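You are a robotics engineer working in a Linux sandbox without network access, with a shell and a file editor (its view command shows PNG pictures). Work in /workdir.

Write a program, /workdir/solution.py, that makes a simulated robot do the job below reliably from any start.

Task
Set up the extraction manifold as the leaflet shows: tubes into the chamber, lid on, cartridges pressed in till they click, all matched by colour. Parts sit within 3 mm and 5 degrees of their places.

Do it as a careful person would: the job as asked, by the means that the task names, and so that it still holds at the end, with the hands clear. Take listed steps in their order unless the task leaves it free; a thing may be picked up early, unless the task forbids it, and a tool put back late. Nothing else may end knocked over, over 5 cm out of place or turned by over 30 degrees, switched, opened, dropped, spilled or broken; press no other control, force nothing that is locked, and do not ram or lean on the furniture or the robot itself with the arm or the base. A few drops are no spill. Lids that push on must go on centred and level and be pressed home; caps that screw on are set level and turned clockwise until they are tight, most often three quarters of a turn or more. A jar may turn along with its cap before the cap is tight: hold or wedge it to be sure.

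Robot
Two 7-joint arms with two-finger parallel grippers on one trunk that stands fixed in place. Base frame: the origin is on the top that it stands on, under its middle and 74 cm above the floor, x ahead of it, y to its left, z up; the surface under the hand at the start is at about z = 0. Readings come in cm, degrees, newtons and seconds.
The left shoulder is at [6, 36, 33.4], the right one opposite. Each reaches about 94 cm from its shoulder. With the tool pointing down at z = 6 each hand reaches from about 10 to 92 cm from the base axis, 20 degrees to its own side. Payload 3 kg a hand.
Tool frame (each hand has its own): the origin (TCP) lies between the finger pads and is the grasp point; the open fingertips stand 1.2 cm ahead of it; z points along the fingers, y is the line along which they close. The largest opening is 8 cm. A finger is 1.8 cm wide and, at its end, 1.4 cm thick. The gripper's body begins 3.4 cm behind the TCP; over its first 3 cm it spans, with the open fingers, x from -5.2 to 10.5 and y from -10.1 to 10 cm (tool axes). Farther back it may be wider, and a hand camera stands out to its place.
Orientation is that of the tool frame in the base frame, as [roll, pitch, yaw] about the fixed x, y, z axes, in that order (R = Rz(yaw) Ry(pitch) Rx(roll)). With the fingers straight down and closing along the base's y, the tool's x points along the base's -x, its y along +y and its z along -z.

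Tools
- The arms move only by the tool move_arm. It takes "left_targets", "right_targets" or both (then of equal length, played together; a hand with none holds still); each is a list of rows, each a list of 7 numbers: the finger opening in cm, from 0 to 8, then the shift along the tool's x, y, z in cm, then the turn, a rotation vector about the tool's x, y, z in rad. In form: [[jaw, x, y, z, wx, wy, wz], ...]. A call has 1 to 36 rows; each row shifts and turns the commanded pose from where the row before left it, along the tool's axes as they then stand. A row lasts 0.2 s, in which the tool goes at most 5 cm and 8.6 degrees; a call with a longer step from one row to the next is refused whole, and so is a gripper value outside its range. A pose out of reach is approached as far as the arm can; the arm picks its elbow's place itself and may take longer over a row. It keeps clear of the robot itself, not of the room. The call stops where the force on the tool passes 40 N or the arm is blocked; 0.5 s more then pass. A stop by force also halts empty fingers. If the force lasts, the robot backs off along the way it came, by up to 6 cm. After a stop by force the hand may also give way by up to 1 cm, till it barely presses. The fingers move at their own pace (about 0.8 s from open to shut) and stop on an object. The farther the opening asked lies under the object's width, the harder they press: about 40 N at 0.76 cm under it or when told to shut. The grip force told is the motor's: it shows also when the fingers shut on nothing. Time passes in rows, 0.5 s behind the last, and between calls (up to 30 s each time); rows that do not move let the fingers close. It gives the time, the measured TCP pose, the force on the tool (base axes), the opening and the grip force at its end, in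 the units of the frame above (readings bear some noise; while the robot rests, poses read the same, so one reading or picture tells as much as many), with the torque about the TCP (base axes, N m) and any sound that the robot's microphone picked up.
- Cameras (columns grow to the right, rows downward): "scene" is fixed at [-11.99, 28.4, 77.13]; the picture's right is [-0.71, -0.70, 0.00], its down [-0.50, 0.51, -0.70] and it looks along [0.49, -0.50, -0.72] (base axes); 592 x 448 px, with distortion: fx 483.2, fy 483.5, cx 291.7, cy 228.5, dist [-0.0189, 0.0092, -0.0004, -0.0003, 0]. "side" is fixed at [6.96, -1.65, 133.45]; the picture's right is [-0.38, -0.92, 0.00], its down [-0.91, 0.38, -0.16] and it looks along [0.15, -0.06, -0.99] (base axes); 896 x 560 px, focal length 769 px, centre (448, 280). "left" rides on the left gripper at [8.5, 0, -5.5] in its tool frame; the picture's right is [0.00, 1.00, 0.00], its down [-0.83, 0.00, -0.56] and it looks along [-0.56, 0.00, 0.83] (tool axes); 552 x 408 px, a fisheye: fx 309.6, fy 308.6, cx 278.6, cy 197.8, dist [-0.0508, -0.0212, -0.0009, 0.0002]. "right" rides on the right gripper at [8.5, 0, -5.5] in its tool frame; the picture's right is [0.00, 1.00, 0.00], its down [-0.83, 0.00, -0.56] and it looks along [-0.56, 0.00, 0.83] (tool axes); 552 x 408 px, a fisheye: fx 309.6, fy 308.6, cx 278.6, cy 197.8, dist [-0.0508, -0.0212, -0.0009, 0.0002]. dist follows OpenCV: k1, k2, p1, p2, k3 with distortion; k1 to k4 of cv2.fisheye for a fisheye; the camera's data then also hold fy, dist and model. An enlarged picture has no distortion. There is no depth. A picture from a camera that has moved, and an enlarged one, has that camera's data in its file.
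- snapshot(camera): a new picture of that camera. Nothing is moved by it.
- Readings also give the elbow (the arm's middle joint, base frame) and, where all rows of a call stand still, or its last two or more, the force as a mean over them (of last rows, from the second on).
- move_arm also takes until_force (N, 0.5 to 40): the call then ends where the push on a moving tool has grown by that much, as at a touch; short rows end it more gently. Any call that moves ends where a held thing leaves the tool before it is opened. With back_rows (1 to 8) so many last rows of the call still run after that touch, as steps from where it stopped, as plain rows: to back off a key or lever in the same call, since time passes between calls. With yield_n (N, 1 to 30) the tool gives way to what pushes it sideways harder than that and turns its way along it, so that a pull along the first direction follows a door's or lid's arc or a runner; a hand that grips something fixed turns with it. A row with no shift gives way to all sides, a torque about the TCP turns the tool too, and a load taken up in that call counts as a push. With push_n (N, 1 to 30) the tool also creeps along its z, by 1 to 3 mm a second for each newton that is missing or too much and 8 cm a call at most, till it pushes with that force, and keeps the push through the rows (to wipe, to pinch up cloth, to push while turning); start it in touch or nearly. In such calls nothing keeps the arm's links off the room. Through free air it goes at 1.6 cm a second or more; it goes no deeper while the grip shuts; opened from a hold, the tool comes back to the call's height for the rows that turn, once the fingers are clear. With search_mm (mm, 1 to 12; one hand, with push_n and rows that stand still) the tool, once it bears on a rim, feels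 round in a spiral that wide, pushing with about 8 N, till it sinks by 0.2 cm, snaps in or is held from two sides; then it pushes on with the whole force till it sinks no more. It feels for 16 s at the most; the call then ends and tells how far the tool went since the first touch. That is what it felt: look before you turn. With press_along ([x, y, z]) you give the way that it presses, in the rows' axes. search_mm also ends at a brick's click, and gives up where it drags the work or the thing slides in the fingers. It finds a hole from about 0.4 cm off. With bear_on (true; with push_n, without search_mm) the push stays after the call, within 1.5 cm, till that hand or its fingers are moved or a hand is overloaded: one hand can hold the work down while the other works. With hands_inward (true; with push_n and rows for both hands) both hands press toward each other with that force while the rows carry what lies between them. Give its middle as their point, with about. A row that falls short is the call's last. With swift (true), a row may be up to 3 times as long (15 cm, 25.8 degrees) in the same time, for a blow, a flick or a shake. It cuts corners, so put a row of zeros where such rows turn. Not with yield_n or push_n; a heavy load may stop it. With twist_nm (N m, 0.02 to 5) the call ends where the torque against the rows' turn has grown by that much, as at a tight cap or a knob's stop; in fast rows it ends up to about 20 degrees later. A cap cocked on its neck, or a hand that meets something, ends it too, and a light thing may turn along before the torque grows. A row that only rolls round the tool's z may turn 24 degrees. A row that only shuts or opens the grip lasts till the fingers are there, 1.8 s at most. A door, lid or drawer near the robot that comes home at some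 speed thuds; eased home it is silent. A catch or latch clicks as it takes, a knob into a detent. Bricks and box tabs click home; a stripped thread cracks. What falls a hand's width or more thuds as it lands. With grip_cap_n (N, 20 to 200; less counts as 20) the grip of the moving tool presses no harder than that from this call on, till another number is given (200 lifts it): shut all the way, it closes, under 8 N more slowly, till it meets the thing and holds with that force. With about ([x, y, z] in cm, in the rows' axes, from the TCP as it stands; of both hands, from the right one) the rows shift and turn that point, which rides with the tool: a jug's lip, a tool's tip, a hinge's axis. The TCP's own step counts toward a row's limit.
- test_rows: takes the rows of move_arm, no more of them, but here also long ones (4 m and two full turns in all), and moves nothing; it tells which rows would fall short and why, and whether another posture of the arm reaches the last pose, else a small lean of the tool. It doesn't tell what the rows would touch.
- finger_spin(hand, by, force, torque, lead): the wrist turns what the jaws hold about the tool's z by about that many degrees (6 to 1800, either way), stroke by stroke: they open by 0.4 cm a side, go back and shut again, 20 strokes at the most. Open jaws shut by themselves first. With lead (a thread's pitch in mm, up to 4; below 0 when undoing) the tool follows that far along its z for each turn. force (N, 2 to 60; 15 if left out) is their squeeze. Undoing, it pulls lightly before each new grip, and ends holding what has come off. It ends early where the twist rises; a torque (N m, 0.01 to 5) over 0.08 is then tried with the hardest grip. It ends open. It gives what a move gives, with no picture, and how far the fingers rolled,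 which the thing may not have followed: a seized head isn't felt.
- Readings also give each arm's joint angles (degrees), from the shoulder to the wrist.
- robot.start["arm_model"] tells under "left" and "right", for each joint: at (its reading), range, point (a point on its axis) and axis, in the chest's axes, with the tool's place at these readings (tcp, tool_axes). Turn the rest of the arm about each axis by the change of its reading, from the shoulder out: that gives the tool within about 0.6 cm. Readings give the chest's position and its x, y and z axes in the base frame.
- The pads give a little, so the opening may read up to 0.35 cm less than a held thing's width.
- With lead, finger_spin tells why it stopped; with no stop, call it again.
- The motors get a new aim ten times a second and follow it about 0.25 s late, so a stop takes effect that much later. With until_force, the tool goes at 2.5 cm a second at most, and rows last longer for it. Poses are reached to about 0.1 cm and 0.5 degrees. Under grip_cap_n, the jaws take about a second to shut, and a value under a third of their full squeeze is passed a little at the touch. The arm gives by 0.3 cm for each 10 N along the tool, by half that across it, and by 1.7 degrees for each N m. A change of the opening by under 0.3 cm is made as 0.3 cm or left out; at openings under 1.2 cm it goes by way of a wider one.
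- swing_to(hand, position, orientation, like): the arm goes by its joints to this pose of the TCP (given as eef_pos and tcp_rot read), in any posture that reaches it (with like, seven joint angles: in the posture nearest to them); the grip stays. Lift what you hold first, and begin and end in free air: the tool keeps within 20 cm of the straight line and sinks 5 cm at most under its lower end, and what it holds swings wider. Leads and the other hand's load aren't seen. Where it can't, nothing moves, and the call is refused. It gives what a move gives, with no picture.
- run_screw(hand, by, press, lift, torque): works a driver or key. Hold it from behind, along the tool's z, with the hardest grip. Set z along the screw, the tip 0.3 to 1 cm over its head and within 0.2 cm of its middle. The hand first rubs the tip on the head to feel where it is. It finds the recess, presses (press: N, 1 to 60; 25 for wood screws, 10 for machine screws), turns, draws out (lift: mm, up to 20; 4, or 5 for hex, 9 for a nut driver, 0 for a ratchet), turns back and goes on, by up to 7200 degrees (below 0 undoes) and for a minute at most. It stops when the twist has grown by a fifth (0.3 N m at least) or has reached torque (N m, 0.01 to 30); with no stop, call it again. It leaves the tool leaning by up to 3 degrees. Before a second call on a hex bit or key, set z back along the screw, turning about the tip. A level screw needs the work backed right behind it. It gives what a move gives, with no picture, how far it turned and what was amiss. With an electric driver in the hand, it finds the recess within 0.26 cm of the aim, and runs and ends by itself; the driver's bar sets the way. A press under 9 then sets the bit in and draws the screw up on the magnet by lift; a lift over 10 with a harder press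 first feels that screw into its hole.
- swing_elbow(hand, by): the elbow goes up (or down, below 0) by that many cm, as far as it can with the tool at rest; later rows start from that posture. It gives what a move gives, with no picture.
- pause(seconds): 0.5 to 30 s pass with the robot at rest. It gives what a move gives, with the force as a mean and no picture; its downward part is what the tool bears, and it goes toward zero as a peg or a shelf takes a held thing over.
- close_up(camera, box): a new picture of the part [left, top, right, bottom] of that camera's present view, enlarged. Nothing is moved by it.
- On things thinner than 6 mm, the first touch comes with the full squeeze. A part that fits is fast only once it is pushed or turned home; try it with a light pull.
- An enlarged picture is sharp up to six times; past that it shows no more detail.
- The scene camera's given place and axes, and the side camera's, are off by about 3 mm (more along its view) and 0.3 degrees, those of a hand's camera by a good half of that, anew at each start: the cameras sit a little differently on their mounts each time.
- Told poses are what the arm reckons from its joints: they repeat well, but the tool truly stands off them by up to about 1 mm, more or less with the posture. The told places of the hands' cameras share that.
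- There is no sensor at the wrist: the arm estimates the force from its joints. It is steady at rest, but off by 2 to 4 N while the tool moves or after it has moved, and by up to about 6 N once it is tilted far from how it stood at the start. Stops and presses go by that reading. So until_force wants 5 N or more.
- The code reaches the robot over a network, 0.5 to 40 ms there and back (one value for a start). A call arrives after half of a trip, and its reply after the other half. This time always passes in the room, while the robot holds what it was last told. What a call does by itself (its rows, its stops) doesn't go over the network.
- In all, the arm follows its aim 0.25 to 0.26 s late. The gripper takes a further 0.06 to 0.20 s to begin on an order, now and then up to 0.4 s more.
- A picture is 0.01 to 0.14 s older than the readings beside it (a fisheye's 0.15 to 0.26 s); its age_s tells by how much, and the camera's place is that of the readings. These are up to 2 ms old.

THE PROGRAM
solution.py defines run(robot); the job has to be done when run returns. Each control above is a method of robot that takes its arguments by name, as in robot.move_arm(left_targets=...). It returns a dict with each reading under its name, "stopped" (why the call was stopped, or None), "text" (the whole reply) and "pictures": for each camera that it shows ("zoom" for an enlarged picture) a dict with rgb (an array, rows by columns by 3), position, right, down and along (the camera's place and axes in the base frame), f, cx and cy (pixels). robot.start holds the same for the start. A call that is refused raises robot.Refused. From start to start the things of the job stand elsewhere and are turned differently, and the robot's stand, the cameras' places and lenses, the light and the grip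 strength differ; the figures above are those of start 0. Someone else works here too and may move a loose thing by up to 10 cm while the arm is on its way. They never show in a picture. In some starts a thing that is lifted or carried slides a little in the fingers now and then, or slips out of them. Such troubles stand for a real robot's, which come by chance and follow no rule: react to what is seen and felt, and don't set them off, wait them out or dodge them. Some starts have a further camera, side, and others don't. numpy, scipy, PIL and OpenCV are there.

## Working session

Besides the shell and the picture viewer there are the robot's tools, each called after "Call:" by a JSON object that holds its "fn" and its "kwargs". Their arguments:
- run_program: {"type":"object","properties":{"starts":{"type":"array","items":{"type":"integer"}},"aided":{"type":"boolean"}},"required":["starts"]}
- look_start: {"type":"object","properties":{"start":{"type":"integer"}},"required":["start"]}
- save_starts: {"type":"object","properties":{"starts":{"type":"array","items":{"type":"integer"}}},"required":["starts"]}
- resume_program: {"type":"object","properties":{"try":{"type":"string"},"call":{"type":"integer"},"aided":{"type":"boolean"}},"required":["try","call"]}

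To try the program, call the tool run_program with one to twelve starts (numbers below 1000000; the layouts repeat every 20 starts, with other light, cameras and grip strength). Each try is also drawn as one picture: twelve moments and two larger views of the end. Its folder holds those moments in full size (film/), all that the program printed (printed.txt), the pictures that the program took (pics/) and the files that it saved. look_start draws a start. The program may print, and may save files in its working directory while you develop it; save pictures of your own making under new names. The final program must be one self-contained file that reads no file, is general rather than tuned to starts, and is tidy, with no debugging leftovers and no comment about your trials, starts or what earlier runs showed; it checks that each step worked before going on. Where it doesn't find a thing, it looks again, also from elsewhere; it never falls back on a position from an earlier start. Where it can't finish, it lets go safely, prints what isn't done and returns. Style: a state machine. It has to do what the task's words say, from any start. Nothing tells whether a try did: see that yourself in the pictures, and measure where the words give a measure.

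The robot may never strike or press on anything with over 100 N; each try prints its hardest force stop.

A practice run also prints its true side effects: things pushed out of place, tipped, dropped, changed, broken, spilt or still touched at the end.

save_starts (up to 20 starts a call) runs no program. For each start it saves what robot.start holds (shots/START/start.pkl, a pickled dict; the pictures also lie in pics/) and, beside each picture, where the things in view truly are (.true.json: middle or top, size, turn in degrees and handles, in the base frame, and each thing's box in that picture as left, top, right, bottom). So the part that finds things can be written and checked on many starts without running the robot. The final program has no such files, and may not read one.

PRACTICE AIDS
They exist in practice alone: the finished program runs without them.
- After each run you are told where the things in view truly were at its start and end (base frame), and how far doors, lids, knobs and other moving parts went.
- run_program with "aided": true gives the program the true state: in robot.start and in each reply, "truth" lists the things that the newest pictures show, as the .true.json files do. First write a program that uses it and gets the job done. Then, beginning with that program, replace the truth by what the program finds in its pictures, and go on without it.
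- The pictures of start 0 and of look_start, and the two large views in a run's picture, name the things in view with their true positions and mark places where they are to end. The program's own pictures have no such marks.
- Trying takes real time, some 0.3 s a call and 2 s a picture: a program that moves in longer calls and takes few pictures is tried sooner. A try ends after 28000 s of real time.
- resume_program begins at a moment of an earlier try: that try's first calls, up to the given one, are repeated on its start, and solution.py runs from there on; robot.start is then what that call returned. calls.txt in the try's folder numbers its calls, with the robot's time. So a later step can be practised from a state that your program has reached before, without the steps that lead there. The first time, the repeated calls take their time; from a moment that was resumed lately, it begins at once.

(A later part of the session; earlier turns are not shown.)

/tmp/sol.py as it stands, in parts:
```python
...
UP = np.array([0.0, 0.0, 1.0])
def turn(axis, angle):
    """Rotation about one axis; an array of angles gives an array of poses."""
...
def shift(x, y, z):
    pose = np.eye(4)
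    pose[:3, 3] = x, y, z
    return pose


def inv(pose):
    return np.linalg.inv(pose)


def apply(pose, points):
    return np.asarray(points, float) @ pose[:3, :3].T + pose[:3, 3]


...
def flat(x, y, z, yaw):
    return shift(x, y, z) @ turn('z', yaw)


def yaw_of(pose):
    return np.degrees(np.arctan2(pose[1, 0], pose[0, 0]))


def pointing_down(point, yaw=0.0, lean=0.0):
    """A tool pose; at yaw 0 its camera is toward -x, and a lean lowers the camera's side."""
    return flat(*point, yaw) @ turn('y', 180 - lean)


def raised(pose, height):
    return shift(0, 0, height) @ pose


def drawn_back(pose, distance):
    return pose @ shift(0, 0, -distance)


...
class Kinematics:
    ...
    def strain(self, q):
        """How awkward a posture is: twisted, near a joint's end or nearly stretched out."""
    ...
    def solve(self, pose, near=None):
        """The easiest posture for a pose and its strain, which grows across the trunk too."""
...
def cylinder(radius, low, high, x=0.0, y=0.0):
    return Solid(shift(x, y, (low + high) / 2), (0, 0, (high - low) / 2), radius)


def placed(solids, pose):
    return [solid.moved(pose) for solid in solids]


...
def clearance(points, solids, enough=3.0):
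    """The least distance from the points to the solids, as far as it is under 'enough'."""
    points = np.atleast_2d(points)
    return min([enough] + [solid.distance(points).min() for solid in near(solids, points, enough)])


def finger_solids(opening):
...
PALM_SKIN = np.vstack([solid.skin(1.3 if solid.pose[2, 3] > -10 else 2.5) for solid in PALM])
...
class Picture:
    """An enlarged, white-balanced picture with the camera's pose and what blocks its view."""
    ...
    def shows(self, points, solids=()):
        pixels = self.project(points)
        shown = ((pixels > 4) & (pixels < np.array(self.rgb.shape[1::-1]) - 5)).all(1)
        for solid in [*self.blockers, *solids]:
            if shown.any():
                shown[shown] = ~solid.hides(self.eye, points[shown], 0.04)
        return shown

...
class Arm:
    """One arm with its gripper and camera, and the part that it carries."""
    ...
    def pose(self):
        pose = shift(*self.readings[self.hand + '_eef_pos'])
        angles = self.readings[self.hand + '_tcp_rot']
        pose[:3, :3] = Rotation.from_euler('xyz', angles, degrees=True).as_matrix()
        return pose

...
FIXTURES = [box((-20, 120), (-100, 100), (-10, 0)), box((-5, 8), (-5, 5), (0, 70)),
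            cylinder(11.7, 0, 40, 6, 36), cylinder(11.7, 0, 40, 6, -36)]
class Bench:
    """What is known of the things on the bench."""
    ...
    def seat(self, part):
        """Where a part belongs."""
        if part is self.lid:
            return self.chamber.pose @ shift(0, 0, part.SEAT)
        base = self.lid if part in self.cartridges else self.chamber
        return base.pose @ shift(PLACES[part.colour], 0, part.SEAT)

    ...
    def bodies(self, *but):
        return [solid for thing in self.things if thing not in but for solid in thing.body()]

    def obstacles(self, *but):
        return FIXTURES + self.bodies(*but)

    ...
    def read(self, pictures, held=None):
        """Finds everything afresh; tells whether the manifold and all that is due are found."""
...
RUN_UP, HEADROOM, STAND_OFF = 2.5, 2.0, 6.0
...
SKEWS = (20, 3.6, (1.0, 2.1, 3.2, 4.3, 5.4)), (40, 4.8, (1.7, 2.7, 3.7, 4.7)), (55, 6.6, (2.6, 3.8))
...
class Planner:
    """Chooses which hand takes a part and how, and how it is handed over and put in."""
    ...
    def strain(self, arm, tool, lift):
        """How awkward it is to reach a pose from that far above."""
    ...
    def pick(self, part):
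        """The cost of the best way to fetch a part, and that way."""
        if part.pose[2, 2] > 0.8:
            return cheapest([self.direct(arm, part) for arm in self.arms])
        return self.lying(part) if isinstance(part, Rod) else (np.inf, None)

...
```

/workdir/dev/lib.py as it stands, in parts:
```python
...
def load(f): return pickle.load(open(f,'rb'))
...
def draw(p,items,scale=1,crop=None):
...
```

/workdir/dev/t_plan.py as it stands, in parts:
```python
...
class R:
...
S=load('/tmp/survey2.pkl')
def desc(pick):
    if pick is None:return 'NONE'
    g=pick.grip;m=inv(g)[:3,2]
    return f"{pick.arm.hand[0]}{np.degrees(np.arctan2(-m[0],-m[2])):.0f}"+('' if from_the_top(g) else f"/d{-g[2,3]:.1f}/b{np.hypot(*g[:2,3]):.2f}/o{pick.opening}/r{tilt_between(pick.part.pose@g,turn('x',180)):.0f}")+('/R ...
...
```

View /workdir/runs/044_start180/film.png

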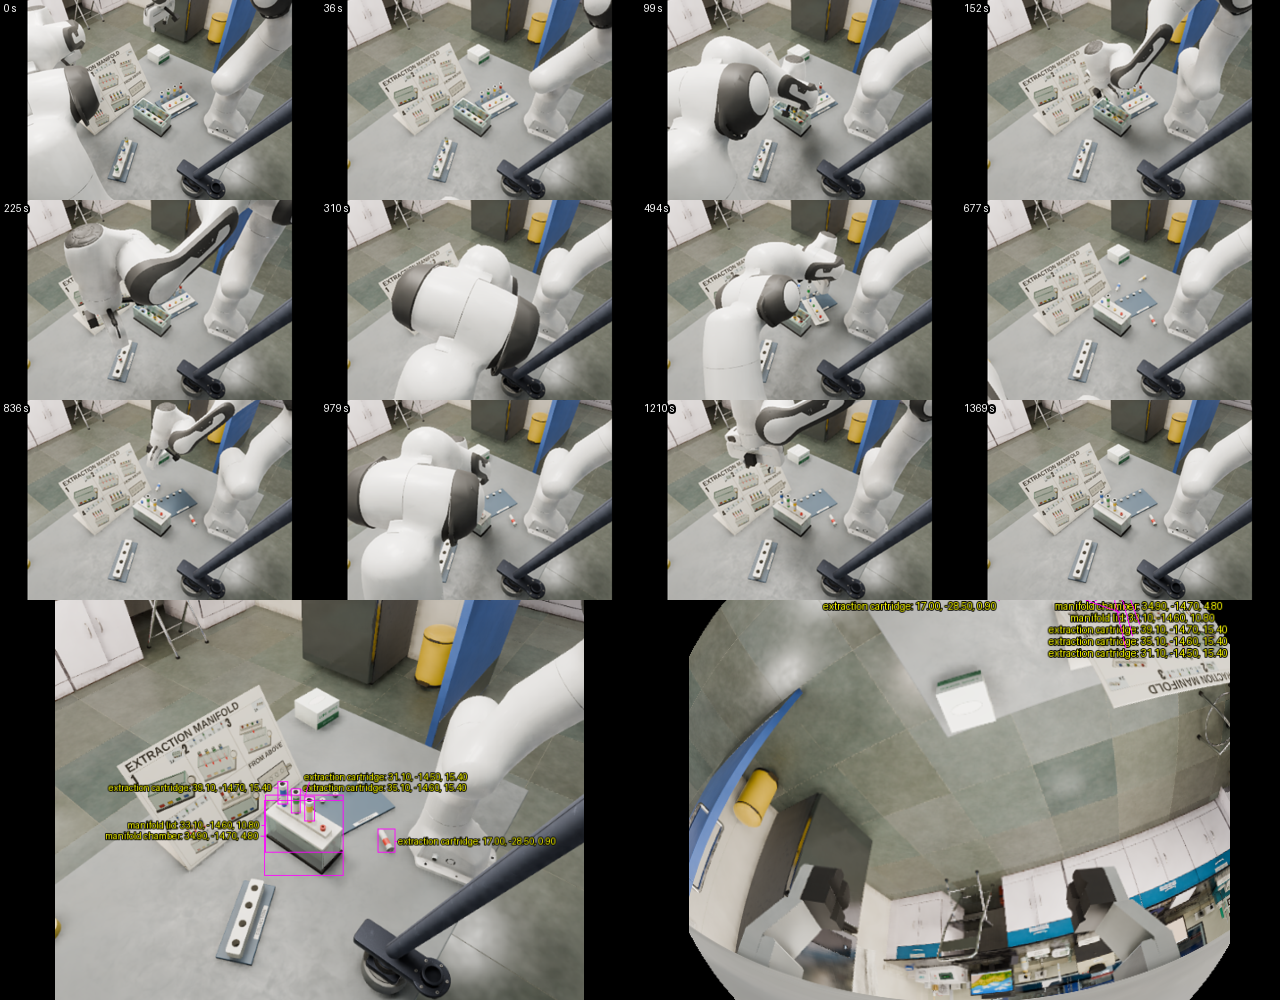

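```bash
cd /workdir && cat dev/t_fall.py dev/t_fallplot.py dev/lib.py dev/drop.py dev/base.py | cut -c1-220; grep -n "left the tool" runs/044_start180/calls.txt | cut -c1-250; tail -3 runs/044_start180/calls.txt | cut -c1-250; ls /tmp/*.pkl
```

```text
import sys;sys.path.insert(0,'/workdir/dev')
from t_plan import *
def setup(k):
    s=k%20; rng=np.random.default_rng(k); b=Bench();r=R(s);rd=dict(r.start);arms=[Arm(r,h,rd) for h in('right','left')];P=Planner(b,arms)
    for t in b.things: t.pose=S[s][t.name][0]
    b.leaflet.solids=S[s]['leaflet'][1]
    order=list(rng.permutation(4)); n=rng.integers(0,4); rod=b.cartridges[order[n]]; home=rod.pose[:2,3].copy()
    for p in b.tubes+[b.lid]+[b.cartridges[i] for i in range(4) if i!=order[n]]:
        p.pose=b.seat(p);b.done.add(p);b.placed.add(p)
    for _ in range(1000):
        c=home+rng.uniform(0,.5)*(b.chamber.pose[:2,3]-home)+rng.normal(0,6,2)
        T=flat(*c,0.92,rng.uniform(0,360))@turn('y',88)@shift(0,0,3.6)
        if b.tray.pose is not None and b.tray.solids[0].moved(b.tray.pose).distance(np.r_[c,.4])<0: T=raised(T,.8)
        if clearance(apply(T,rod.skin),b.obstacles(rod)[1:])>0.02: break
    rod.pose=T; return b,P,rod,c,T
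def case(k):
    b,P,rod,c,T=setup(k); t0=time.time(); c_,pick=P.pick(rod); sk=apply(T,rod.skin)
    print(k,'FAIL' if pick is None else 'ok',desc(pick),f'{c_:.1f}',c.round(0),'chamber %.1f leaflet %.1f fix %.1f tray %.1f'%(clearance(sk,b.chamber.body(),30),clearance(sk,b.leaflet.body(),30),clearance(sk,FIXTURES[1:]
if __name__=='__main__':
    from multiprocessing import Pool
    a=[int(x) for x in sys.argv[1:]]
    Pool(2).map(case,a or range(120),1)
import sys;sys.path.insert(0,'/workdir/dev')
from t_fall import *
ims=[]
for k in map(int,sys.argv[1:]):
    b,P,rod,c,T=setup(k); g=np.stack(np.meshgrid(np.linspace(c[0]+19,c[0]-19,300),np.linspace(c[1]+19,c[1]-19,300),indexing='ij'),-1); im=np.full((300,300,3),255,np.uint8)
    for z,col in((0.4,(220,200,180)),(1.5,(160,160,160)),(6,(110,110,110)),(15,(0,0,0))):
        p=np.dstack([g,np.full((300,300),z)])
        for s in b.obstacles(rod)[1:]: im[s.distance(p)<0]=col
    p=np.dstack([g,np.full((300,300),T[2,3])])
    for s in rod.body(): im[s.distance(p)<0]=(0,0,255)
    cv2.putText(im,str(k),(4,20),0,0.7,(255,0,0),2); im[-1]=im[:,-1]=0; ims.append(im)
while len(ims)%4: ims.append(0*ims[0])
cv2.imwrite('/tmp/a.png',np.vstack([np.hstack(ims[i:i+4]) for i in range(0,len(ims),4)]))
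import glob,pickle,sys,os
sys.path.insert(0,'/workdir/dev')
for _f in sorted(glob.glob('/workdir/src/*.py')): exec(compile(open(_f).read(),_f,'exec'))
from mont import mont
np.set_printoptions(precision=3,suppress=True,linewidth=170)
def load(f): return pickle.load(open(f,'rb'))
MOUNT=shift(8.5,0,-5.5)@turn('y',-34.2)@turn('z',90)
def draw(p,items,scale=1,crop=None):
    im=np.clip(p.rgb[:,:,::-1],0,255).astype(np.uint8)
    im=cv2.resize(im,None,fx=scale,fy=scale,interpolation=cv2.INTER_CUBIC);U=[]
    for thing,pose in items:
        t=p.trace(thing,pose,())
        if not len(t[0]):continue
        u=(p.project(t[0])+.5)*scale;U.append(u)
        for a in u: cv2.circle(im,(int(a[0]*4-2),int(a[1]*4-2)),4,(255,0,255),-1,cv2.LINE_AA,2)
    if crop and U:
        U=np.vstack(U);c=(U.min(0)+U.max(0))/2;r=np.ptp(U,axis=0).max()/2*1.3+10
        im=cv2.resize(cv2.getRectSubPix(im,(int(2*r),int(2*r)),tuple(c)),(crop,crop),interpolation=cv2.INTER_CUBIC)
    return im
def tool_of(read,h):
    T=shift(*read[h+'_eef_pos']);T[:3,:3]=Rotation.from_euler('xyz',read[h+'_tcp_rot'],degrees=True).as_matrix();return T
_M=load('/workdir/dev/mounts.pkl')
def gains_of(s,h):
    return 140/np.median(np.vstack([load(f'/workdir/data/{s}/z{h}{k}.pkl')['pic']['rgb'].reshape(-1,3)[::7] for k in range(3)]),0)
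_G={}
def pic(s,n):
    d=load(f'/workdir/data/{s}/{n}.pkl');h=d['hand'][0]
    if (s,h) not in _G:_G[s,h]=gains_of(s,h)
    return Picture(d['pic'],d['tool']@_M[s,h],_G[s,h],placed(finger_solids(d['jaw']),d['tool']))
def truth(s):
    T={}
    for n in('zr0','zr1','zr2','zl0','zl1','zl2','t0'):
        t=load(f'/workdir/data/{s}/{n}.pkl')['truth']
        for k in set(x['name'] for x in t):
            v=[x for x in t if x['name']==k]
            if len(v)>len(T.get(k,[])):T[k]=v
    return T
def rundir(a): return sorted(glob.glob(f'/workdir/runs/{a}*'))[0]
def rpic(d,n):
    x=load(f'{d}/p{n}.pkl');data=dict(x['data'],rgb=cv2.imdecode(x['jpg'],1))
    p=Picture(data,x['pose'],x['gains'],[Solid(*s) for s in x['blockers']]);p.truth=data['truth'];return p
def thing_of(name):
    return {t.name:t for t in Bench().things}[name]

# ---- DEV: drop parts in transit to try the recovery
_rows = Arm.rows; _DROPS = {Tube: 2, Lid: 1}
def _hrows(self, poses, pace):
    rows = _rows(self, poses, pace)
    if _D.get('state') == 'align' and self.part is not None and len(rows) > 5 and pace == 3.0 and _DROPS.get(type(self.part)) and self.part.name not in _D:
        rng = np.random.default_rng(int(abs(self.pose[0, 3]) * 1000)); _DROPS[type(self.part)] -= 1; _D[self.part.name] = 1
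        k = int(rng.integers(1, max(2, min(len(rows), 30) - 3))); _log('  DROP', self.part.name, k, len(rows))
        rows = rows[:k] + [[self.width + 1.0, *rows[k][1:]], [self.width + 1.0, *(0.5 * np.array(rows[k][1:]))], [self.width + 1.0] + [0] * 6, [self.width + 1.0] + [0] * 6] + [[0.0] * 7] * 5
        rows = [[float(v) for v in r] for r in rows]
    return rows
Arm.rows = _hrows
_due = Bench.due
Bench.due = lambda self: [] if self.lid in self.done else _due(self)
import numpy as np, cv2, pickle
from scipy.spatial.transform import Rotation as Rot

def rpy(a): return Rot.from_euler('xyz', a, degrees=True).as_matrix()
def down(yaw, tilt=0.0):
    return Rot.from_euler('z', yaw, degrees=True).as_matrix() @ np.diag([-1.,1,-1]) @ Rot.from_euler('y', tilt, degrees=True).as_matrix()

class Bot:
    def __init__(s, robot):
        s.r=robot; s.last=robot.start
        s.jaw={h:robot.start[h+'_grip_width'] for h in('left','right')}
        s.n=0
    def pose(s,h): return np.array(s.last[h+'_eef_pos']), rpy(s.last[h+'_tcp_rot'])
    def rows(s,h,way,step=4.5,turn=8.0,jaw=None):
        p,R=s.pose(h); out=[]
        jaw=s.jaw[h] if jaw is None else jaw
        for q,Q in way:
            q=np.array(q,float)
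            w=Rot.from_matrix(R.T@Q).as_rotvec()
            n=max(1,int(np.ceil(max(np.linalg.norm(q-p)/step,np.degrees(np.linalg.norm(w))/turn))))
            d=(q-p)/n
            for i in range(n):
                out.append([jaw,*(R.T@d),*(w/n)]); R=R@Rot.from_rotvec(w/n).as_matrix()
            p=q
        return [[float(x) for x in r] for r in out]
    def go(s,h,p,R,jaw=None,step=4.5,turn=8.0,**k):
        rows=s.rows(h,[(p,R)],step,turn,jaw)
        if jaw is not None: s.jaw[h]=jaw
        for i in range(0,len(rows),36):
            s.last=s.r.move_arm(**{h+'_targets':rows[i:i+36]},**k)
            if s.last['stopped']: print('STOP',s.last['stopped']); break
        return s.last
    def snap(s,cam,name=None):
        r=s.r.snapshot(camera=cam); p=r['pictures'][cam]
        if name: pickle.dump({'pic':p,'truth':r.get('truth'),'read':{k:v for k,v in s.last.items() if k not in('pictures',)}},open(name+'.pkl','wb'))
        return p
    def zoom(s,cam,box,name=None):
        r=s.r.close_up(camera=cam,box=box); p=r['pictures']['zoom']
        if name: pickle.dump({'pic':p,'truth':r.get('truth'),'read':{k:v for k,v in s.last.items() if k not in('pictures',)},'reply':{k:v for k,v in r.items() if k not in('pictures','truth')}},open(name+'.pkl','wb'))
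        return p

def _R(ax,a):
    a=np.radians(np.asarray(a,float));c,s=np.cos(a),np.sin(a);M=np.zeros(a.shape+(3,3))
    i,j,k={'x':(0,1,2),'y':(1,2,0),'z':(2,0,1)}[ax]
    M[...,i,i]=1;M[...,j,j]=c;M[...,k,k]=c;M[...,j,k]=-s;M[...,k,j]=s
    return M
Rx=lambda a:_R('x',a);Ry=lambda a:_R('y',a);Rz=lambda a:_R('z',a)
UP=np.array([8.25,0,31.6]);FORE=np.array([-8.25,0,38.4]);HAND=np.array([-8.8,0,20.7])
RNG=np.array([[-164.0, 164.0], [-99.0, 99.0], [-164.0, 164.0], [6.0, 174.0], [-164.0, 164.0], [-33.0, 179.0], [-209.0, 119.0]])
def sh(h): return np.array([6,36. if h=='left' else -36.,33.4])
def sg(h): return np.array([-1,1,-1,1,-1,1,-1.]) if h=='left' else np.ones(7)
def fk(h,q):
    q=np.asarray(q)*sg(h)
    R3=Rz(q[...,0])@Ry(q[...,1])@Rz(q[...,2]);E=sh(h)+R3@UP;R4=R3@Ry(q[...,3]);W=E+R4@FORE
    R6=R4@Rz(q[...,4])@Ry(q[...,5]);return W+R6@HAND,R6@Rz(q[...,6]),E,W
def ik(h,p,R,step=2.0):
    q7=np.arange(-209,119.1,step)*sg(h)[6]
    R6=R@Rz(-q7);v=np.asarray(p)-R6@HAND-sh(h)
    a,b=np.linalg.norm(UP),np.linalg.norm(FORE)
    c=((v**2).sum(1)-a*a-b*b)/(2*a*b);ok=np.abs(c)<1
    q4=np.degrees(np.arctan2(8.25,31.6)+np.arctan2(8.25,38.4)+np.arccos(np.clip(c,-1,1)))
    v4=Ry(-q4)@UP+FORE;v6=np.einsum('nji,nj->ni',R6,v)
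    s5=-v6[:,1]/v4[:,0];ok&=np.abs(s5)<1;out=[]
    b5=np.degrees(np.arcsin(np.clip(s5,-1,1)))
    for q5 in (b5,(360-b5)%360-180):
        q6=np.degrees(np.arctan2(v4[:,0]*np.cos(np.radians(q5)),v4[:,2])-np.arctan2(v6[:,0],v6[:,2]));q6=(q6+107)%360-107
        R3=R6@Ry(-q6)@Rz(-q5)@Ry(-q4)
        for s in(1,-1):
            q2=s*np.degrees(np.arccos(np.clip(R3[:,2,2],-1,1)))
            q1=np.degrees(np.arctan2(s*R3[:,1,2],s*R3[:,0,2]));q3=np.degrees(np.arctan2(s*R3[:,2,1],-s*R3[:,2,0]))
            out.append((np.stack([q1,q2,q3,q4,q5,q6,q7],1)*sg(h))[ok])
    q=np.vstack(out)
    return q[((q>RNG[:,0])&(q<RNG[:,1])).all(1)]
def margin(q): return np.minimum(q-RNG[:,0],RNG[:,1]-q).min(-1)
def best(h,p,R):
    q=ik(h,p,R,0.5)
    if not len(q): return None
    c=np.abs(q[:,2])*.5+np.abs(q[:,4])*.3+np.maximum(0,20-margin(q))*8
    return q[np.argmin(c)]
def swing(b,h,p,R):
    q=best(h,p,R)
    try:
        b.last=b.r.swing_to(hand=h,position=[float(x) for x in p],orientation=[float(x) for x in Rot.from_matrix(R).as_euler('xyz',degrees=True)],**({} if q is None else {'like':[float(x) for x in q]}))
        return True
    except b.r.Refused as e:
        print('refused',h,np.round(p,1),q,e);return False
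CAM=np.array([8.5,0,-5.5])
def project(pic,X):
    X=np.asarray(X,float)-pic['position'];x,y,z=X@pic['right'],X@pic['down'],X@pic['along']
    if pic.get('model')=='fisheye':
        r=np.hypot(x,y)+1e-12;t=np.arctan2(r,z);k=pic['dist'];d=t*(1+k[0]*t**2+k[1]*t**4+k[2]*t**6+k[3]*t**8)/r
        return np.stack([pic['cx']+pic['f']*x*d,pic['cy']+pic['fy']*y*d],-1)
    return np.stack([pic['cx']+pic['f']*x/z,pic['cy']+pic.get('fy',pic['f'])*y/z],-1)
def zoom_at(b,cam,X,rad,name=None):
    p,R=b.pose(cam);m=b.r.start['pictures'][cam];R0=rpy(b.r.start[cam+'_tcp_rot']);T=R@R0.T
    pic=dict(m,position=p+T@(m['position']-np.array(b.r.start[cam+'_eef_pos'])),right=T@m['right'],down=T@m['down'],along=T@m['along'])
    u=project(pic,X);r=m['f']*rad/np.linalg.norm(np.array(X)-pic['position'])
    box=[int(max(0,u[0]-r)),int(max(0,u[1]-r)),int(min(552,u[0]+r)),int(min(408,u[1]+r))]
    return b.zoom(cam,box,name)
def aim(X,dist,yaw,tilt,off=0):
    R=down(yaw,tilt);a=R@Ry(off)@np.array([-0.562,0,0.827])
    return np.array(X)-dist*a-R@CAM,R
784 1361.5 s move_arm
785 1367.2 s move_arm
786 1369.0 s swing_to
/tmp/cal0.pkl
/tmp/refit.pkl
/tmp/s5.pkl
/tmp/survey.pkl
/tmp/survey2.pkl
/tmp/survey_all.pkl
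/tmp/twin.pkl
/tmp/twin2.pkl
```

View /workdir/runs/044_start180/film/11_1369s.png

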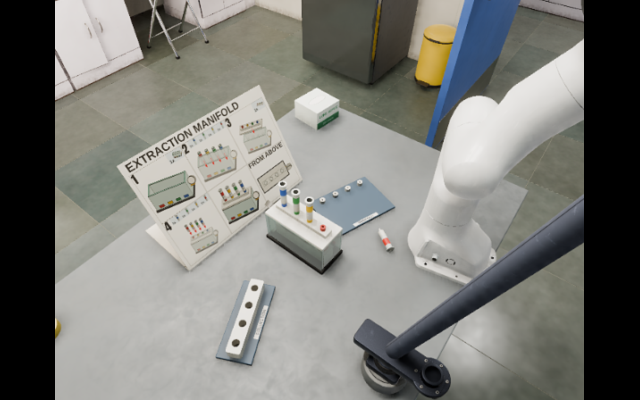

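```bash
cd /workdir && export OMP_NUM_THREADS=1 OPENBLAS_NUM_THREADS=1 && cat dev/t_plan.py | cut -c1-260; cat dev/t_fall.py | tail -8; cat dev/exp_reach.py | head -40 | cut -c1-200
cat > dev/t_180.py <<'E'
import sys;sys.path.insert(0,'/workdir/dev')
from t_plan import *
import t_plan, lib
def scene(c=(17.0,-28.5),yaw=53):
    s=0;b=Bench();r=R(s);rd=dict(r.start);arms=[Arm(r,h,rd) for h in('right','left')];P=Planner(b,arms)
    for t in b.things: t.pose=S[s][t.name][0]
    b.leaflet.solids=S[s]['leaflet'][1];rod=b.cartridges[3]
    for p in b.tubes+[b.lid]+b.cartridges[:3]:
        p.pose=b.seat(p);b.done.add(p);b.placed.add(p)
    rod.pose=flat(*c,0.92,yaw)@turn('y',88)@shift(0,0,3.6)
    return b,P,rod
if __name__=='__main__':
    for rad in (11.7,10,9,8,7):
        FIXTURES[2:]=[cylinder(rad,0,40,6,36),cylinder(rad,0,40,6,-36)]
        for d in (0,.8):
            b,P,rod=scene();P.daring=d;c,p=P.pick(rod);print(rad,d,round(c,1),desc(p),flush=True)
E
python3 dev/t_180.py
```

```text
import sys;sys.path.insert(0,'/workdir/dev')
from lib import *
import time
class R:
    def __init__(s,n): s.start=load(f'/workdir/shots/{n}/start.pkl')
S=load('/tmp/survey2.pkl')
def desc(pick):
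    if pick is None:return 'NONE'
    g=pick.grip;m=inv(g)[:3,2]
    return f"{pick.arm.hand[0]}{np.degrees(np.arctan2(-m[0],-m[2])):.0f}"+('' if from_the_top(g) else f"/d{-g[2,3]:.1f}/b{np.hypot(*g[:2,3]):.2f}/o{pick.opening}/r{tilt_between(pick.part.pose@g,turn('x',180)):.0f}")+('/REGRIP' if pick.regrip else '')
def setpose(arm,T):
    arm.readings[arm.hand+'_eef_pos']=T[:3,3];arm.readings[arm.hand+'_tcp_rot']=Rotation.from_matrix(T[:3,:3]).as_euler('xyz',degrees=True)
def one(s,change=None):
    t0=time.time();b=Bench();r=R(s%20);rd=dict(r.start);arms=[Arm(r,h,rd) for h in('right','left')];P=Planner(b,arms)
    for t in b.things: t.pose=S[s%20][t.name][0]
    b.leaflet.solids=S[s%20]['leaflet'][1];o=[s];n=0
    if change and not change(b,s):return
    while b.due():
        due=b.due();st=[p for p in due if p.pose[2,2]>.8]
        res=[(P.pick(p),p) for p in (st[:1] or due)]
        (c,pick),p=min(res,key=lambda x:x[0][0])
        if c>4 or not st: o.append(f'{p.name[0]}{p.name.split()[-1][0].upper()}:{desc(pick)}={c:.1f}')
        if pick and pick.regrip and n<5:
            n+=1;a=pick.arm;a.part=p;a.held=inv(pick.grip);setpose(a,p.pose@pick.grip);rd[a.hand+'_grip_width']=pick.width
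            T=P.clear_spot(a);a.part=None;o.append('NOSPOT' if T is None else f'->({T[0,3]:.0f},{T[1,3]:.0f})')
            if T is not None: p.pose=T@a.held;continue
        p.pose=b.seat(p);b.done.add(p);b.placed.add(p)
    print(*o,round(time.time()-t0),flush=True)
if __name__=='__main__':
    from multiprocessing import Pool
    Pool(2).map(one,[int(a) for a in sys.argv[1:]] or range(20),1)
    rod.pose=T; return b,P,rod,c,T
def case(k):
    b,P,rod,c,T=setup(k); t0=time.time(); c_,pick=P.pick(rod); sk=apply(T,rod.skin)
    print(k,'FAIL' if pick is None else 'ok',desc(pick),f'{c_:.1f}',c.round(0),'chamber %.1f leaflet %.1f fix %.1f tray %.1f'%(clearance(sk,b.chamber.body(),30),clearance(sk,b.leaflet.body(),30),clearance(sk,FIXTURES[1:],30),clearance(sk,b.tray.body(),30)),round(time.time()-t0),flush=True)
if __name__=='__main__':
    from multiprocessing import Pool
    a=[int(x) for x in sys.argv[1:]]
    Pool(2).map(case,a or range(120),1)

import pickle, time, re
def run(robot):
    job = Job(robot); job.prepare(); right, left = job.arms
    def test(arm, poses):
        rows, at = [], arm.pose
        for g in poses: rows.append([8.0, *step_between(at, g).tolist()]); at = g
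        return robot.test_rows(**{arm.hand + '_targets': rows})['text']
    out = open('out.txt', 'w')
    def scan(arm, tag, leans, zs, yaws):
        for yaw in yaws:
            job.pilot.travel(arm, pointing_down((36, -14, 20) if arm is left else (40, -33, 20), yaw), alone=False)
            for z in zs:
                for lean in leans:
                    res = []
                    for a in (-10, 15, 35, 55):
                        rs = np.arange(29, 13, -0.5); u = np.array([np.cos(np.radians(a)), np.sin(np.radians(a))])
                        ps = [pointing_down((*([6, -36] + r * u), z), yaw, lean if abs(yaw) > 90 else -lean) for r in rs]
                        t = test(arm, [blend(arm.pose, ps[0], 0.5)] + ps); m = re.search(r'short: row (\d+)', t)
                        res.append((f"{rs[max(int(m[1]) - 3, 0)]:.1f}" + ('J' if 'joint' in t else 'S' if 'stretch' in t else 'B')) if m else 'all')
                    print(tag, 'yaw', yaw, 'z', z, 'out', lean, *res, file=out, flush=True)
    scan(left, 'L rest', (0, 10), (4.9, 16), (0, 170))
    for q in ([20, -45, 0, 60, 0, 95, 0], [-70, -30, 0, 105, 0, 95, 0]):
        job.pilot.park(left); q = np.array(q, float)
        p = right.kinematics.chain(q)[0]
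        right.swing(p, q); print(right.joints, file=out)
        scan(left, f'L {q[0]}', (0,), (4.9, 16), (0, 170))
    job.pilot.park(left); right.swing(right.kinematics.chain(RESTING)[0], RESTING)
    scan(right, 'R', (0, 10, 20, 30), (2, 7, 16), (0,))
11.7 0 inf NONE
11.7 0.8 14.2 l-75/d1.1/b0.48/o2.8/r13/REGRIP
10 0 19.1 l-88/d1.0/b0.60/o3.6/r0/REGRIP
10 0.8 10.5 l-90/d1.2/b0.50/o2.8/r2/REGRIP
9 0 18.4 l-88/d1.0/b0.60/o3.6/r0/REGRIP
9 0.8 9.5 l-90/d1.8/b0.50/o2.8/r2/REGRIP
8 0 11.3 l-90/d2.4/b0.65/o2.8/r2/REGRIP
8 0.8 9.5 l-90/d1.8/b0.50/o2.8/r2/REGRIP
7 0 10.4 l-90/d3.0/b0.65/o2.8/r2/REGRIP
7 0.8 9.1 l-90/d3.7/b0.50/o2.8/r2/REGRIP
```

```bash
cd /workdir && export OMP_NUM_THREADS=1 OPENBLAS_NUM_THREADS=1 && cat $(ls runs/*/out.txt | tail -1); grep -n "" runs/044_start180/calls.txt | sed -n '560,620p' | awk '{printf "%s %s %s; ",$1,$2,$4}'; echo; python3 - <<'E'
import sys;sys.path.insert(0,'/workdir/dev')
from t_180 import *
for yaw in (53,233):
  for rad in (11.7,10.5,9.5):
    FIXTURES[2:]=[cylinder(rad,0,40,6,36),cylinder(rad,0,40,6,-36)]
    b,P,rod=scene(yaw=yaw);P.daring=.8;c,p=P.pick(rod);print(yaw,rad,round(c,1),desc(p),flush=True)
E
```

```text
L rest yaw 0 z 4.9 out 0 29.0S 21.0B 18.5B 18.5B
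L rest yaw 0 z 4.9 out 10 29.0S 20.0B 18.0B 17.5B
L rest yaw 0 z 16 out 0 29.0S 16.0B 15.5B 18.0B
L rest yaw 0 z 16 out 10 29.0S 14.0B all 15.0B
L rest yaw 170 z 4.9 out 0 29.0S 15.5B 17.0B 20.0B
L rest yaw 170 z 4.9 out 10 29.0S 15.0B 15.5B 19.0B
L rest yaw 170 z 16 out 0 29.0S 16.0B 15.5B 18.0B
L rest yaw 170 z 16 out 10 29.0S all 14.5B 15.5B
[ 19.4 -44.9  -0.2  59.8   0.8  95.1  -0.4]
L 20.0 yaw 0 z 4.9 out 0 29.0S 21.0B 18.5B 18.5B
L 20.0 yaw 0 z 16 out 0 29.0S 16.0B all 15.0B
L 20.0 yaw 170 z 4.9 out 0 29.0S 15.5B 17.5B 20.0B
L 20.0 yaw 170 z 16 out 0 29.0S all 14.0B 15.5B
[-71.7 -30.    1.1 105.1   0.6  95.   -0.7]
L -70.0 yaw 0 z 4.9 out 0 29.0S 21.0B 18.5B 18.5B
L -70.0 yaw 0 z 16 out 0 29.0B 19.5B 19.5B 18.0B
L -70.0 yaw 170 z 4.9 out 0 29.0S 18.0B 18.0B 20.0B
L -70.0 yaw 170 z 16 out 0 29.0S 19.5B 19.5B 19.0B
R yaw 0 z 2 out 0 21.0B 21.0J 19.0B 19.0B
R yaw 0 z 2 out 10 19.5B 20.5B 18.5B 17.5B
R yaw 0 z 2 out 20 18.0B 18.0B 17.0B 17.0J
R yaw 0 z 2 out 30 16.0B 16.5J 16.0B 16.0B
R yaw 0 z 7 out 0 24.5J 24.5J 24.5J 24.5J
R yaw 0 z 7 out 10 21.5J 22.0J 22.0J 23.0J
R yaw 0 z 7 out 20 18.0J 18.5B 19.0J 20.5J
R yaw 0 z 7 out 30 15.0B 15.0B 14.5J 17.0J
R yaw 0 z 16 out 0 26.5B 26.0B 25.5J 25.5J
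R yaw 0 z 16 out 10 23.0B 22.5B 22.0J 23.0J
R yaw 0 z 16 out 20 19.5B 18.5B 18.5J 20.0J
R yaw 0 z 16 out 30 16.0B 15.5B 15.5B 16.5J
560:560 952.9 move_arm; 561:561 955.3 swing_to; 562:562 958.6 move_arm; 563:563 959.7 pause; 564:564 959.7 close_up; 565:565 960.1 test_rows; 566:566 964.0 move_arm; 567:567 965.0 pause; 568:568 965.0 close_up; 569:569 966.3 move_arm; 570:570 967.3 pause; 571:571 967.3 close_up; 572:572 968.8 move_arm; 573:573 973.1 move_arm; 574:574 974.2 move_arm; 575:575 978.0 move_arm; 576:576 979.1 pause; 577:577 979.1 close_up; 578:578 983.9 move_arm; 579:579 984.9 pause; 580:580 984.9 close_up; 581:581 991.5 move_arm; 582:582 992.7 move_arm; 583:583 993.4 move_arm; 584:584 994.3 move_arm; 585:585 995.4 move_arm; 586:586 996.4 pause; 587:587 996.4 close_up; 588:588 997.9 move_arm; 589:589 998.6 move_arm; 590:590 1006.3 move_arm; 591:591 1009.2 move_arm; 592:592 1010.2 pause; 593:593 1010.2 close_up; 594:594 1011.3 move_arm; 595:595 1012.4 pause; 596:596 1012.4 close_up; 597:597 1015.0 move_arm; 598:598 1022.7 move_arm; 599:599 1025.6 move_arm; 600:600 1027.4 swing_to; 601:601 1033.4 move_arm; 602:602 1035.2 swing_elbow; 603:603 1036.2 pause; 604:604 1036.2 close_up; 605:605 1038.3 move_arm; 606:606 1039.3 pause; 607:607 1039.3 close_up; 608:608 1041.4 move_arm; 609:609 1042.4 pause; 610:610 1042.4 close_up; 611:611 1044.3 move_arm; 612:612 1045.3 pause; 613:613 1045.3 close_up; 614:614 1050.6 move_arm; 615:615 1052.1 swing_to; 616:616 1057.5 move_arm; 617:617 1059.2 swing_elbow; 618:618 1060.2 pause; 619:619 1060.2 close_up; 620:620 1062.3 move_arm; 
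53 11.7 14.2 l-75/d1.1/b0.48/o2.8/r13/REGRIP
53 10.5 13.0 l-90/d1.2/b0.65/o2.8/r10/REGRIP
53 9.5 10.0 l-90/d1.2/b0.50/o2.8/r2/REGRIP
233 11.7 10.4 l105/d6.1/b0.77/o2.8/r17
233 10.5 7.8 l90/d5.9/b0.50/o2.8/r2
233 9.5 6.0 l90/d4.8/b0.50/o2.8/r2
```

```bash
cd /workdir && export OMP_NUM_THREADS=1 OPENBLAS_NUM_THREADS=1 && ls runs/044_start180/pics | grep png | tail -70 | tr '\n' ' '; cat runs/044_start180/pics/$(ls runs/044_start180/pics | grep json | grep zoom | tail -1); cat dev/hooks.py | cut -c1-200 | head -60
```

```text
534_zoom.png 537_zoom.png 545_zoom.png 550_zoom.png 553_zoom.png 558_zoom.png 561_zoom.png 566_zoom.png 583_zoom.png 586_zoom.png 591_zoom.png 601_zoom.png 603_zoom.png 606_zoom.png 616_zoom.png 620_zoom.png 623_zoom.png 630_zoom.png 633_zoom.png 640_zoom.png 646_zoom.png 649_zoom.png 658_zoom.png 661_zoom.png 664_zoom.png 667_zoom.png 673_zoom.png 676_zoom.png 679_zoom.png 682_zoom.png 690_zoom.png 693_zoom.png 696_zoom.png 699_zoom.png 705_zoom.png 708_zoom.png 711_zoom.png 714_zoom.png 722_zoom.png 725_zoom.png 728_zoom.png 731_zoom.png 737_zoom.png 740_zoom.png 743_zoom.png 746_zoom.png 753_zoom.png 756_zoom.png 760_zoom.png 763_zoom.png 769_zoom.png 772_zoom.png 775_zoom.png 778_zoom.png 785_zoom.png 788_zoom.png 791_zoom.png 794_zoom.png 801_zoom.png 804_zoom.png 807_zoom.png 810_zoom.png 817_zoom.png 820_zoom.png 823_zoom.png 826_zoom.png 832_zoom.png 836_zoom.png 839_zoom.png 842_zoom.png {"position": [20.44, -6.31, 43.42], "right": [0.9066, 0.4219, -0.0076], "down": [0.3526, -0.7476, 0.5629], "along": [0.2317, -0.513, -0.8265], "f": 415.1, "cx": 277.3, "cy": 389.8, "age_s": 0.258}

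# ---- DEV HOOKS
import pickle, time, os
np.set_printoptions(precision=2, suppress=True, linewidth=200)
_LOG = open('log.txt', 'w'); _T0 = time.time(); _D = dict(n=0, job=None, truth={}, calls=0)
def _log(*a): print(*a, file=_LOG, flush=True)
def _pp(T): return f"[{T[0,3]:.2f} {T[1,3]:.2f} {T[2,3]:.2f}|z {T[0,2]:.3f} {T[1,2]:.3f} {T[2,2]:.2f}|yaw {yaw_of(T):.1f}]"
_TN = {Tube: ('collection tube', (0, 0, -3.75)), Cartridge: ('extraction cartridge', (0, 0, -3.65)), Lid: ('manifold lid', (0, 0, 1.8)), Chamber: ('manifold chamber', (1.75, 0, 4.8))}
def _truth(thing, pose):
    if type(thing) not in _TN: return ''
    name, m = _TN[type(thing)]; c = apply(pose, m); v = _D['truth'].get(name)
    if not v: return ''
    x = min(v, key=lambda x: np.linalg.norm(c - x['centre']))
    return f"ERR {c - x['centre']} tilt {tilt_between(pose, np.eye(4)):.1f}/{x['tilt']}"
_call = Arm.call
def _hcall(self, control, **k):
    f = getattr(self.robot, control)
    class P:
        Refused = self.robot.Refused
    def g(**k):
        r = f(**k); _D['calls'] += 1
        if control != 'pause':
            rows = k.get(self.hand + '_targets', [])
            _log(f"   #{_D['calls']} t{r['clock']:.0f} {self.hand[0]} {control if control!='move_arm' else ''} n{len(rows)}", {a: b for a, b in k.items() if 'targets' not in a} or '', np.array(r[self.
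        return r
    robot = self.robot; self.robot = P(); setattr(self.robot, control, g)
    try: return _call(self, control, **k)
    finally: self.robot = robot
Arm.call = _hcall
def _hzoom(self, window):
    if not self.still: self.call('pause', seconds=0.5)
    r = self.robot.close_up(camera=self.hand, box=window); _D['calls'] += 1
    if r.get('truth'):
        _D['truth'] = {}
        for x in r['truth']: _D['truth'].setdefault(x['name'], []).append(x)
    z = dict(r['pictures']['zoom']); z['n'] = _D['calls']; z['truth'] = r.get('truth')
    return z
Arm.zoom = _hzoom
_pinit = Picture.__init__
def _hpinit(self, data, *a, **k):
    _pinit(self, data, *a, **k); self.n = data['n']; self.data = data; self.gains = a[1]
Picture.__init__ = _hpinit
def _save(p):
    if not os.path.exists(f'p{p.n}.pkl'):
        pickle.dump(dict(jpg=cv2.imencode('.jpg', p.data['rgb'], [cv2.IMWRITE_JPEG_QUALITY, 97, cv2.IMWRITE_JPEG_SAMPLING_FACTOR, cv2.IMWRITE_JPEG_SAMPLING_FACTOR_444])[1], data={a: p.data[a] for a in
_fit = fit; _FITS = []
def fit(thing, guess, pictures, slack, solids=(), reach=0.5):
    r = _fit(thing, guess, pictures, slack, solids, reach)
    for p in pictures: _save(p)
    if not _D.get('quiet'):
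        name = getattr(thing, 'name', 'pads'); d = gap(guess, r[0])
        _log(f"  fit{len(_FITS)} {name} p{[p.n for p in pictures]} share {r[1]:.2f} hits {r[2]:.0f} moved {d[0]:.2f}/{d[1]:.1f}", _pp(r[0]), _truth(thing, r[0]))
        _FITS.append(dict(name=name, guess=guess, pics=[p.n for p in pictures], slack=slack, solids=[(s.pose, s.half, s.radius) for s in solids], reach=reach, result=r, state=_D.get('state'), tool={a.
        pickle.dump(_FITS, open('fits.pkl', 'wb'))
    return r
_read = Bench.read
def _hread(self, pictures, *a):
    _D['quiet'] = True; t = time.time(); r = _read(self, pictures, *a); _D['quiet'] = False
    _log(f'  read {[p.n for p in pictures]} {time.time()-t:.0f}s')
```

```bash
cd /workdir && export OMP_NUM_THREADS=1 OPENBLAS_NUM_THREADS=1 && cat > dev/t_180b.py <<'E'
import sys;sys.path.insert(0,'/workdir/dev')
from t_180 import *
import json
def fpic(d,n):
    j=json.load(open(f'{d}/pics/{n:03d}_zoom.json'));rgb=cv2.imread(f'{d}/pics/{n:03d}_zoom.png')[:,:,::-1]
    T=shift(*j['position']);T[:3,:3]=np.transpose([j[a] for a in('right','down','along')])
    return Picture(dict(j,rgb=rgb),T,140/np.median(rgb.reshape(-1,3),0),placed(finger_solids(8),T@inv(MOUNT)))
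if __name__=='__main__':
  d='/workdir/runs/044_start180'
  for N in ([658,661,664,667,673,676,679,682],[690,693,696,699,705,708,711,714],[722,725,728,731,737,740,743,746]):
    Ps=[fpic(d,n) for n in N]
    b,P,rod=scene();ok=b.read(Ps);T=rod.pose
    print(ok,'middle',apply(T,[0,0,-3.65]),'axis',T[:3,2],'tray',b.tray.pose[:3,3],yaw_of(b.tray.pose))
    for dar in (0,.8):
        P.daring=dar;c,p=P.pick(rod);print('  ',dar,c,desc(p),flush=True)
  ims=[draw(p,[(rod,rod.pose)],2,300) for p in Ps if p.shows(rod.pose[None,:3,3]).all()]
  cv2.imwrite('/tmp/a.png',np.hstack(ims[:4]))
E
python3 dev/t_180b.py
```

```text
True middle [ 17.058 -28.799   0.906] axis [-0.806  0.591  0.039] tray [ 30.897 -33.736  -0.029] -110.42643696065646
   0 inf NONE
   0.8 inf NONE
True middle [ 16.978 -28.86    0.975] axis [-0.793  0.605  0.064] tray [ 30.737 -33.701  -0.101] -110.26501495761151
   0 inf NONE
   0.8 inf NONE
True middle [ 17.006 -28.815   0.961] axis [-0.787  0.612  0.07 ] tray [ 30.617 -33.861   0.02 ] -110.20282192502103
   0 inf NONE
   0.8 inf NONE
```

```bash
cd /workdir && export OMP_NUM_THREADS=1 OPENBLAS_NUM_THREADS=1 && sed -i 's/b,P,rod,c,T=setup(k); t0=time.time(); c_,pick/b,P,rod,c,T=setup(k); P.daring=0.8; t0=time.time(); c_,pick/' dev/t_fall.py && timeout 570 python3 dev/t_fall.py $(seq 0 159) > /tmp/fall0.txt; wc -l /tmp/fall0.txt; grep FAIL /tmp/fall0.txt
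```

```text
160 /tmp/fall0.txt
18 FAIL NONE inf [40. -3.] chamber 7.2 leaflet 0.6 fix 29.7 tray 12.1 2
85 FAIL NONE inf [42.  7.] chamber 0.6 leaflet 1.7 fix 30.0 tray 9.5 3
```

```bash
cd /workdir && export OMP_NUM_THREADS=1 OPENBLAS_NUM_THREADS=1 && cat > dev/t_180c.py <<'E'
import sys;sys.path.insert(0,'/workdir/dev')
from t_180 import *
b,P,rod=scene((17.0,-28.8),143)
print(rod.pose[:3,2])
ob=b.obstacles(rod);out=[]
def extra():
    for (skew,opening,depths),way in itertools.product(SKEWS+((70,7.6,(3.2,)),(90,8.0,(3.65,))),(1,-1)):
        for point in (apply(rod.pose,[0,0,-d]) for d in depths):
            swung=flat(*point,way*skew)@shift(*-point)@rod.pose
            for side,lean in itertools.product((90,-90),(0,15,-15,30,-30,40,-40,-45,-55)):
                yield (way*skew,side,lean),pointing_down(point+0.6*UP,yaw_of(swung@turn('y',side)),lean),opening
for tag,tool,o in extra():
    way=[tool,drawn_back(tool,RUN_UP),*(raised(drawn_back(tool,RUN_UP),z) for z in (3,7))]
    pts=np.vstack([apply(w,PALM_SKIN) for w in way])
    f=clearance(pts,FIXTURES[1:]);t=clearance(pts,FIXTURES[:1]);r=clearance(pts,b.bodies(rod))
    if f>-1.5 and t>0 and r>-.5: out.append((round(f,1),round(t,1),round(r,1),tag,[round(P.strain(a,tool,20),1) for a in P.arms],[round(a.kinematics.solve(tool)[1],1) for a in P.arms]))
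for o in sorted(out,reverse=True)[:40]: print(*o)
E
python3 dev/t_180c.py 2>&1 | sed 's/np.float64//g'
```

```text
[-0.798  0.601  0.035]
```

```bash
cd /workdir && export OMP_NUM_THREADS=1 OPENBLAS_NUM_THREADS=1 && sed -i 's/if f>-1.5 and t>0 and r>-.5: out/if t>-0.5: out/' dev/t_180c.py && python3 dev/t_180c.py 2>&1 | sed 's/np.float64//g' | head -30
```

```text
[-0.798  0.601  0.035]
-1.1 -0.5 -0.6 (20, 90, -55) [(2.3), (2.1)] [(0.7), (2.1)]
-1.2 -0.3 -0.4 (70, -90, 30) [inf, (1.3)] [inf, (1.3)]
-1.2 -0.3 -0.4 (40, -90, 30) [inf, (1.3)] [inf, (1.3)]
-1.3 -0.3 -0.3 (55, -90, 30) [inf, (1.2)] [inf, (1.2)]
-1.4 -0.5 -0.4 (40, 90, -55) [(inf), (4.8)] [(0.5), (1.4)]
-1.5 -0.3 -0.6 (90, -90, 30) [inf, (1.4)] [inf, (1.4)]
-1.5 -0.3 -0.6 (-90, 90, 30) [inf, (1.4)] [inf, (1.4)]
-1.5 -0.4 -0.3 (20, 90, -55) [(2.8), (1.3)] [(0.9), (1.3)]
-1.5 -0.4 -0.6 (70, 90, -55) [(1.6), (inf)] [(0.5), (1.6)]
-1.6 -0.3 -0.3 (40, -90, 30) [inf, (1.2)] [inf, (1.2)]
-1.6 -0.4 -0.6 (55, 90, -55) [(inf), (inf)] [(0.5), (1.4)]
-1.7 -0.4 -0.6 (90, 90, -55) [(1.8), (2.0)] [(0.5), (2.0)]
-1.7 -0.4 -0.6 (-90, -90, -55) [(1.8), (2.0)] [(0.5), (2.0)]
-1.8 -0.2 -0.4 (55, -90, 30) [inf, (1.2)] [inf, (1.2)]
-1.8 -0.4 -0.3 (40, 90, -55) [(inf), (inf)] [(0.6), (1.3)]
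-1.9 -0.2 -0.4 (40, -90, 30) [inf, (1.1)] [inf, (1.1)]
-1.9 -0.3 1.3 (-70, 90, 30) [inf, (1.4)] [inf, (1.4)]
-2.0 -0.3 -0.3 (20, -90, 30) [inf, (1.3)] [inf, (1.3)]
-2.0 -0.4 -0.6 (55, 90, -55) [(inf), (inf)] [(0.6), (1.4)]
-2.0 -0.4 -0.6 (-70, -90, -55) [(2.5), (4.5)] [(0.8), (4.5)]
-2.1 -0.4 -0.6 (40, 90, -55) [(inf), (3.1)] [(0.8), (1.2)]
-2.2 -0.4 -0.6 (-55, -90, -55) [(4.5), inf] [(1.2), inf]
-2.3 0.7 -0.6 (20, 90, -45) [(5.9), (1.3)] [(2.2), (1.3)]
-2.3 -0.2 -0.6 (40, -90, 30) [inf, (1.1)] [inf, (1.1)]
-2.3 -0.4 -0.4 (20, 90, -55) [(4.6), (1.2)] [(1.1), (1.2)]
-2.4 -0.3 -0.6 (40, 90, -55) [(inf), (9.8)] [(0.9), (1.2)]
-2.5 0.7 -0.3 (20, 90, -45) [inf, (1.2)] [(2.5), (1.2)]
-2.6 2.7 1.5 (40, -90, 15) [inf, (1.2)] [(3.7), (1.2)]
-2.7 2.7 1.0 (70, -90, 15) [inf, (1.1)] [(4.1), (1.1)]
```

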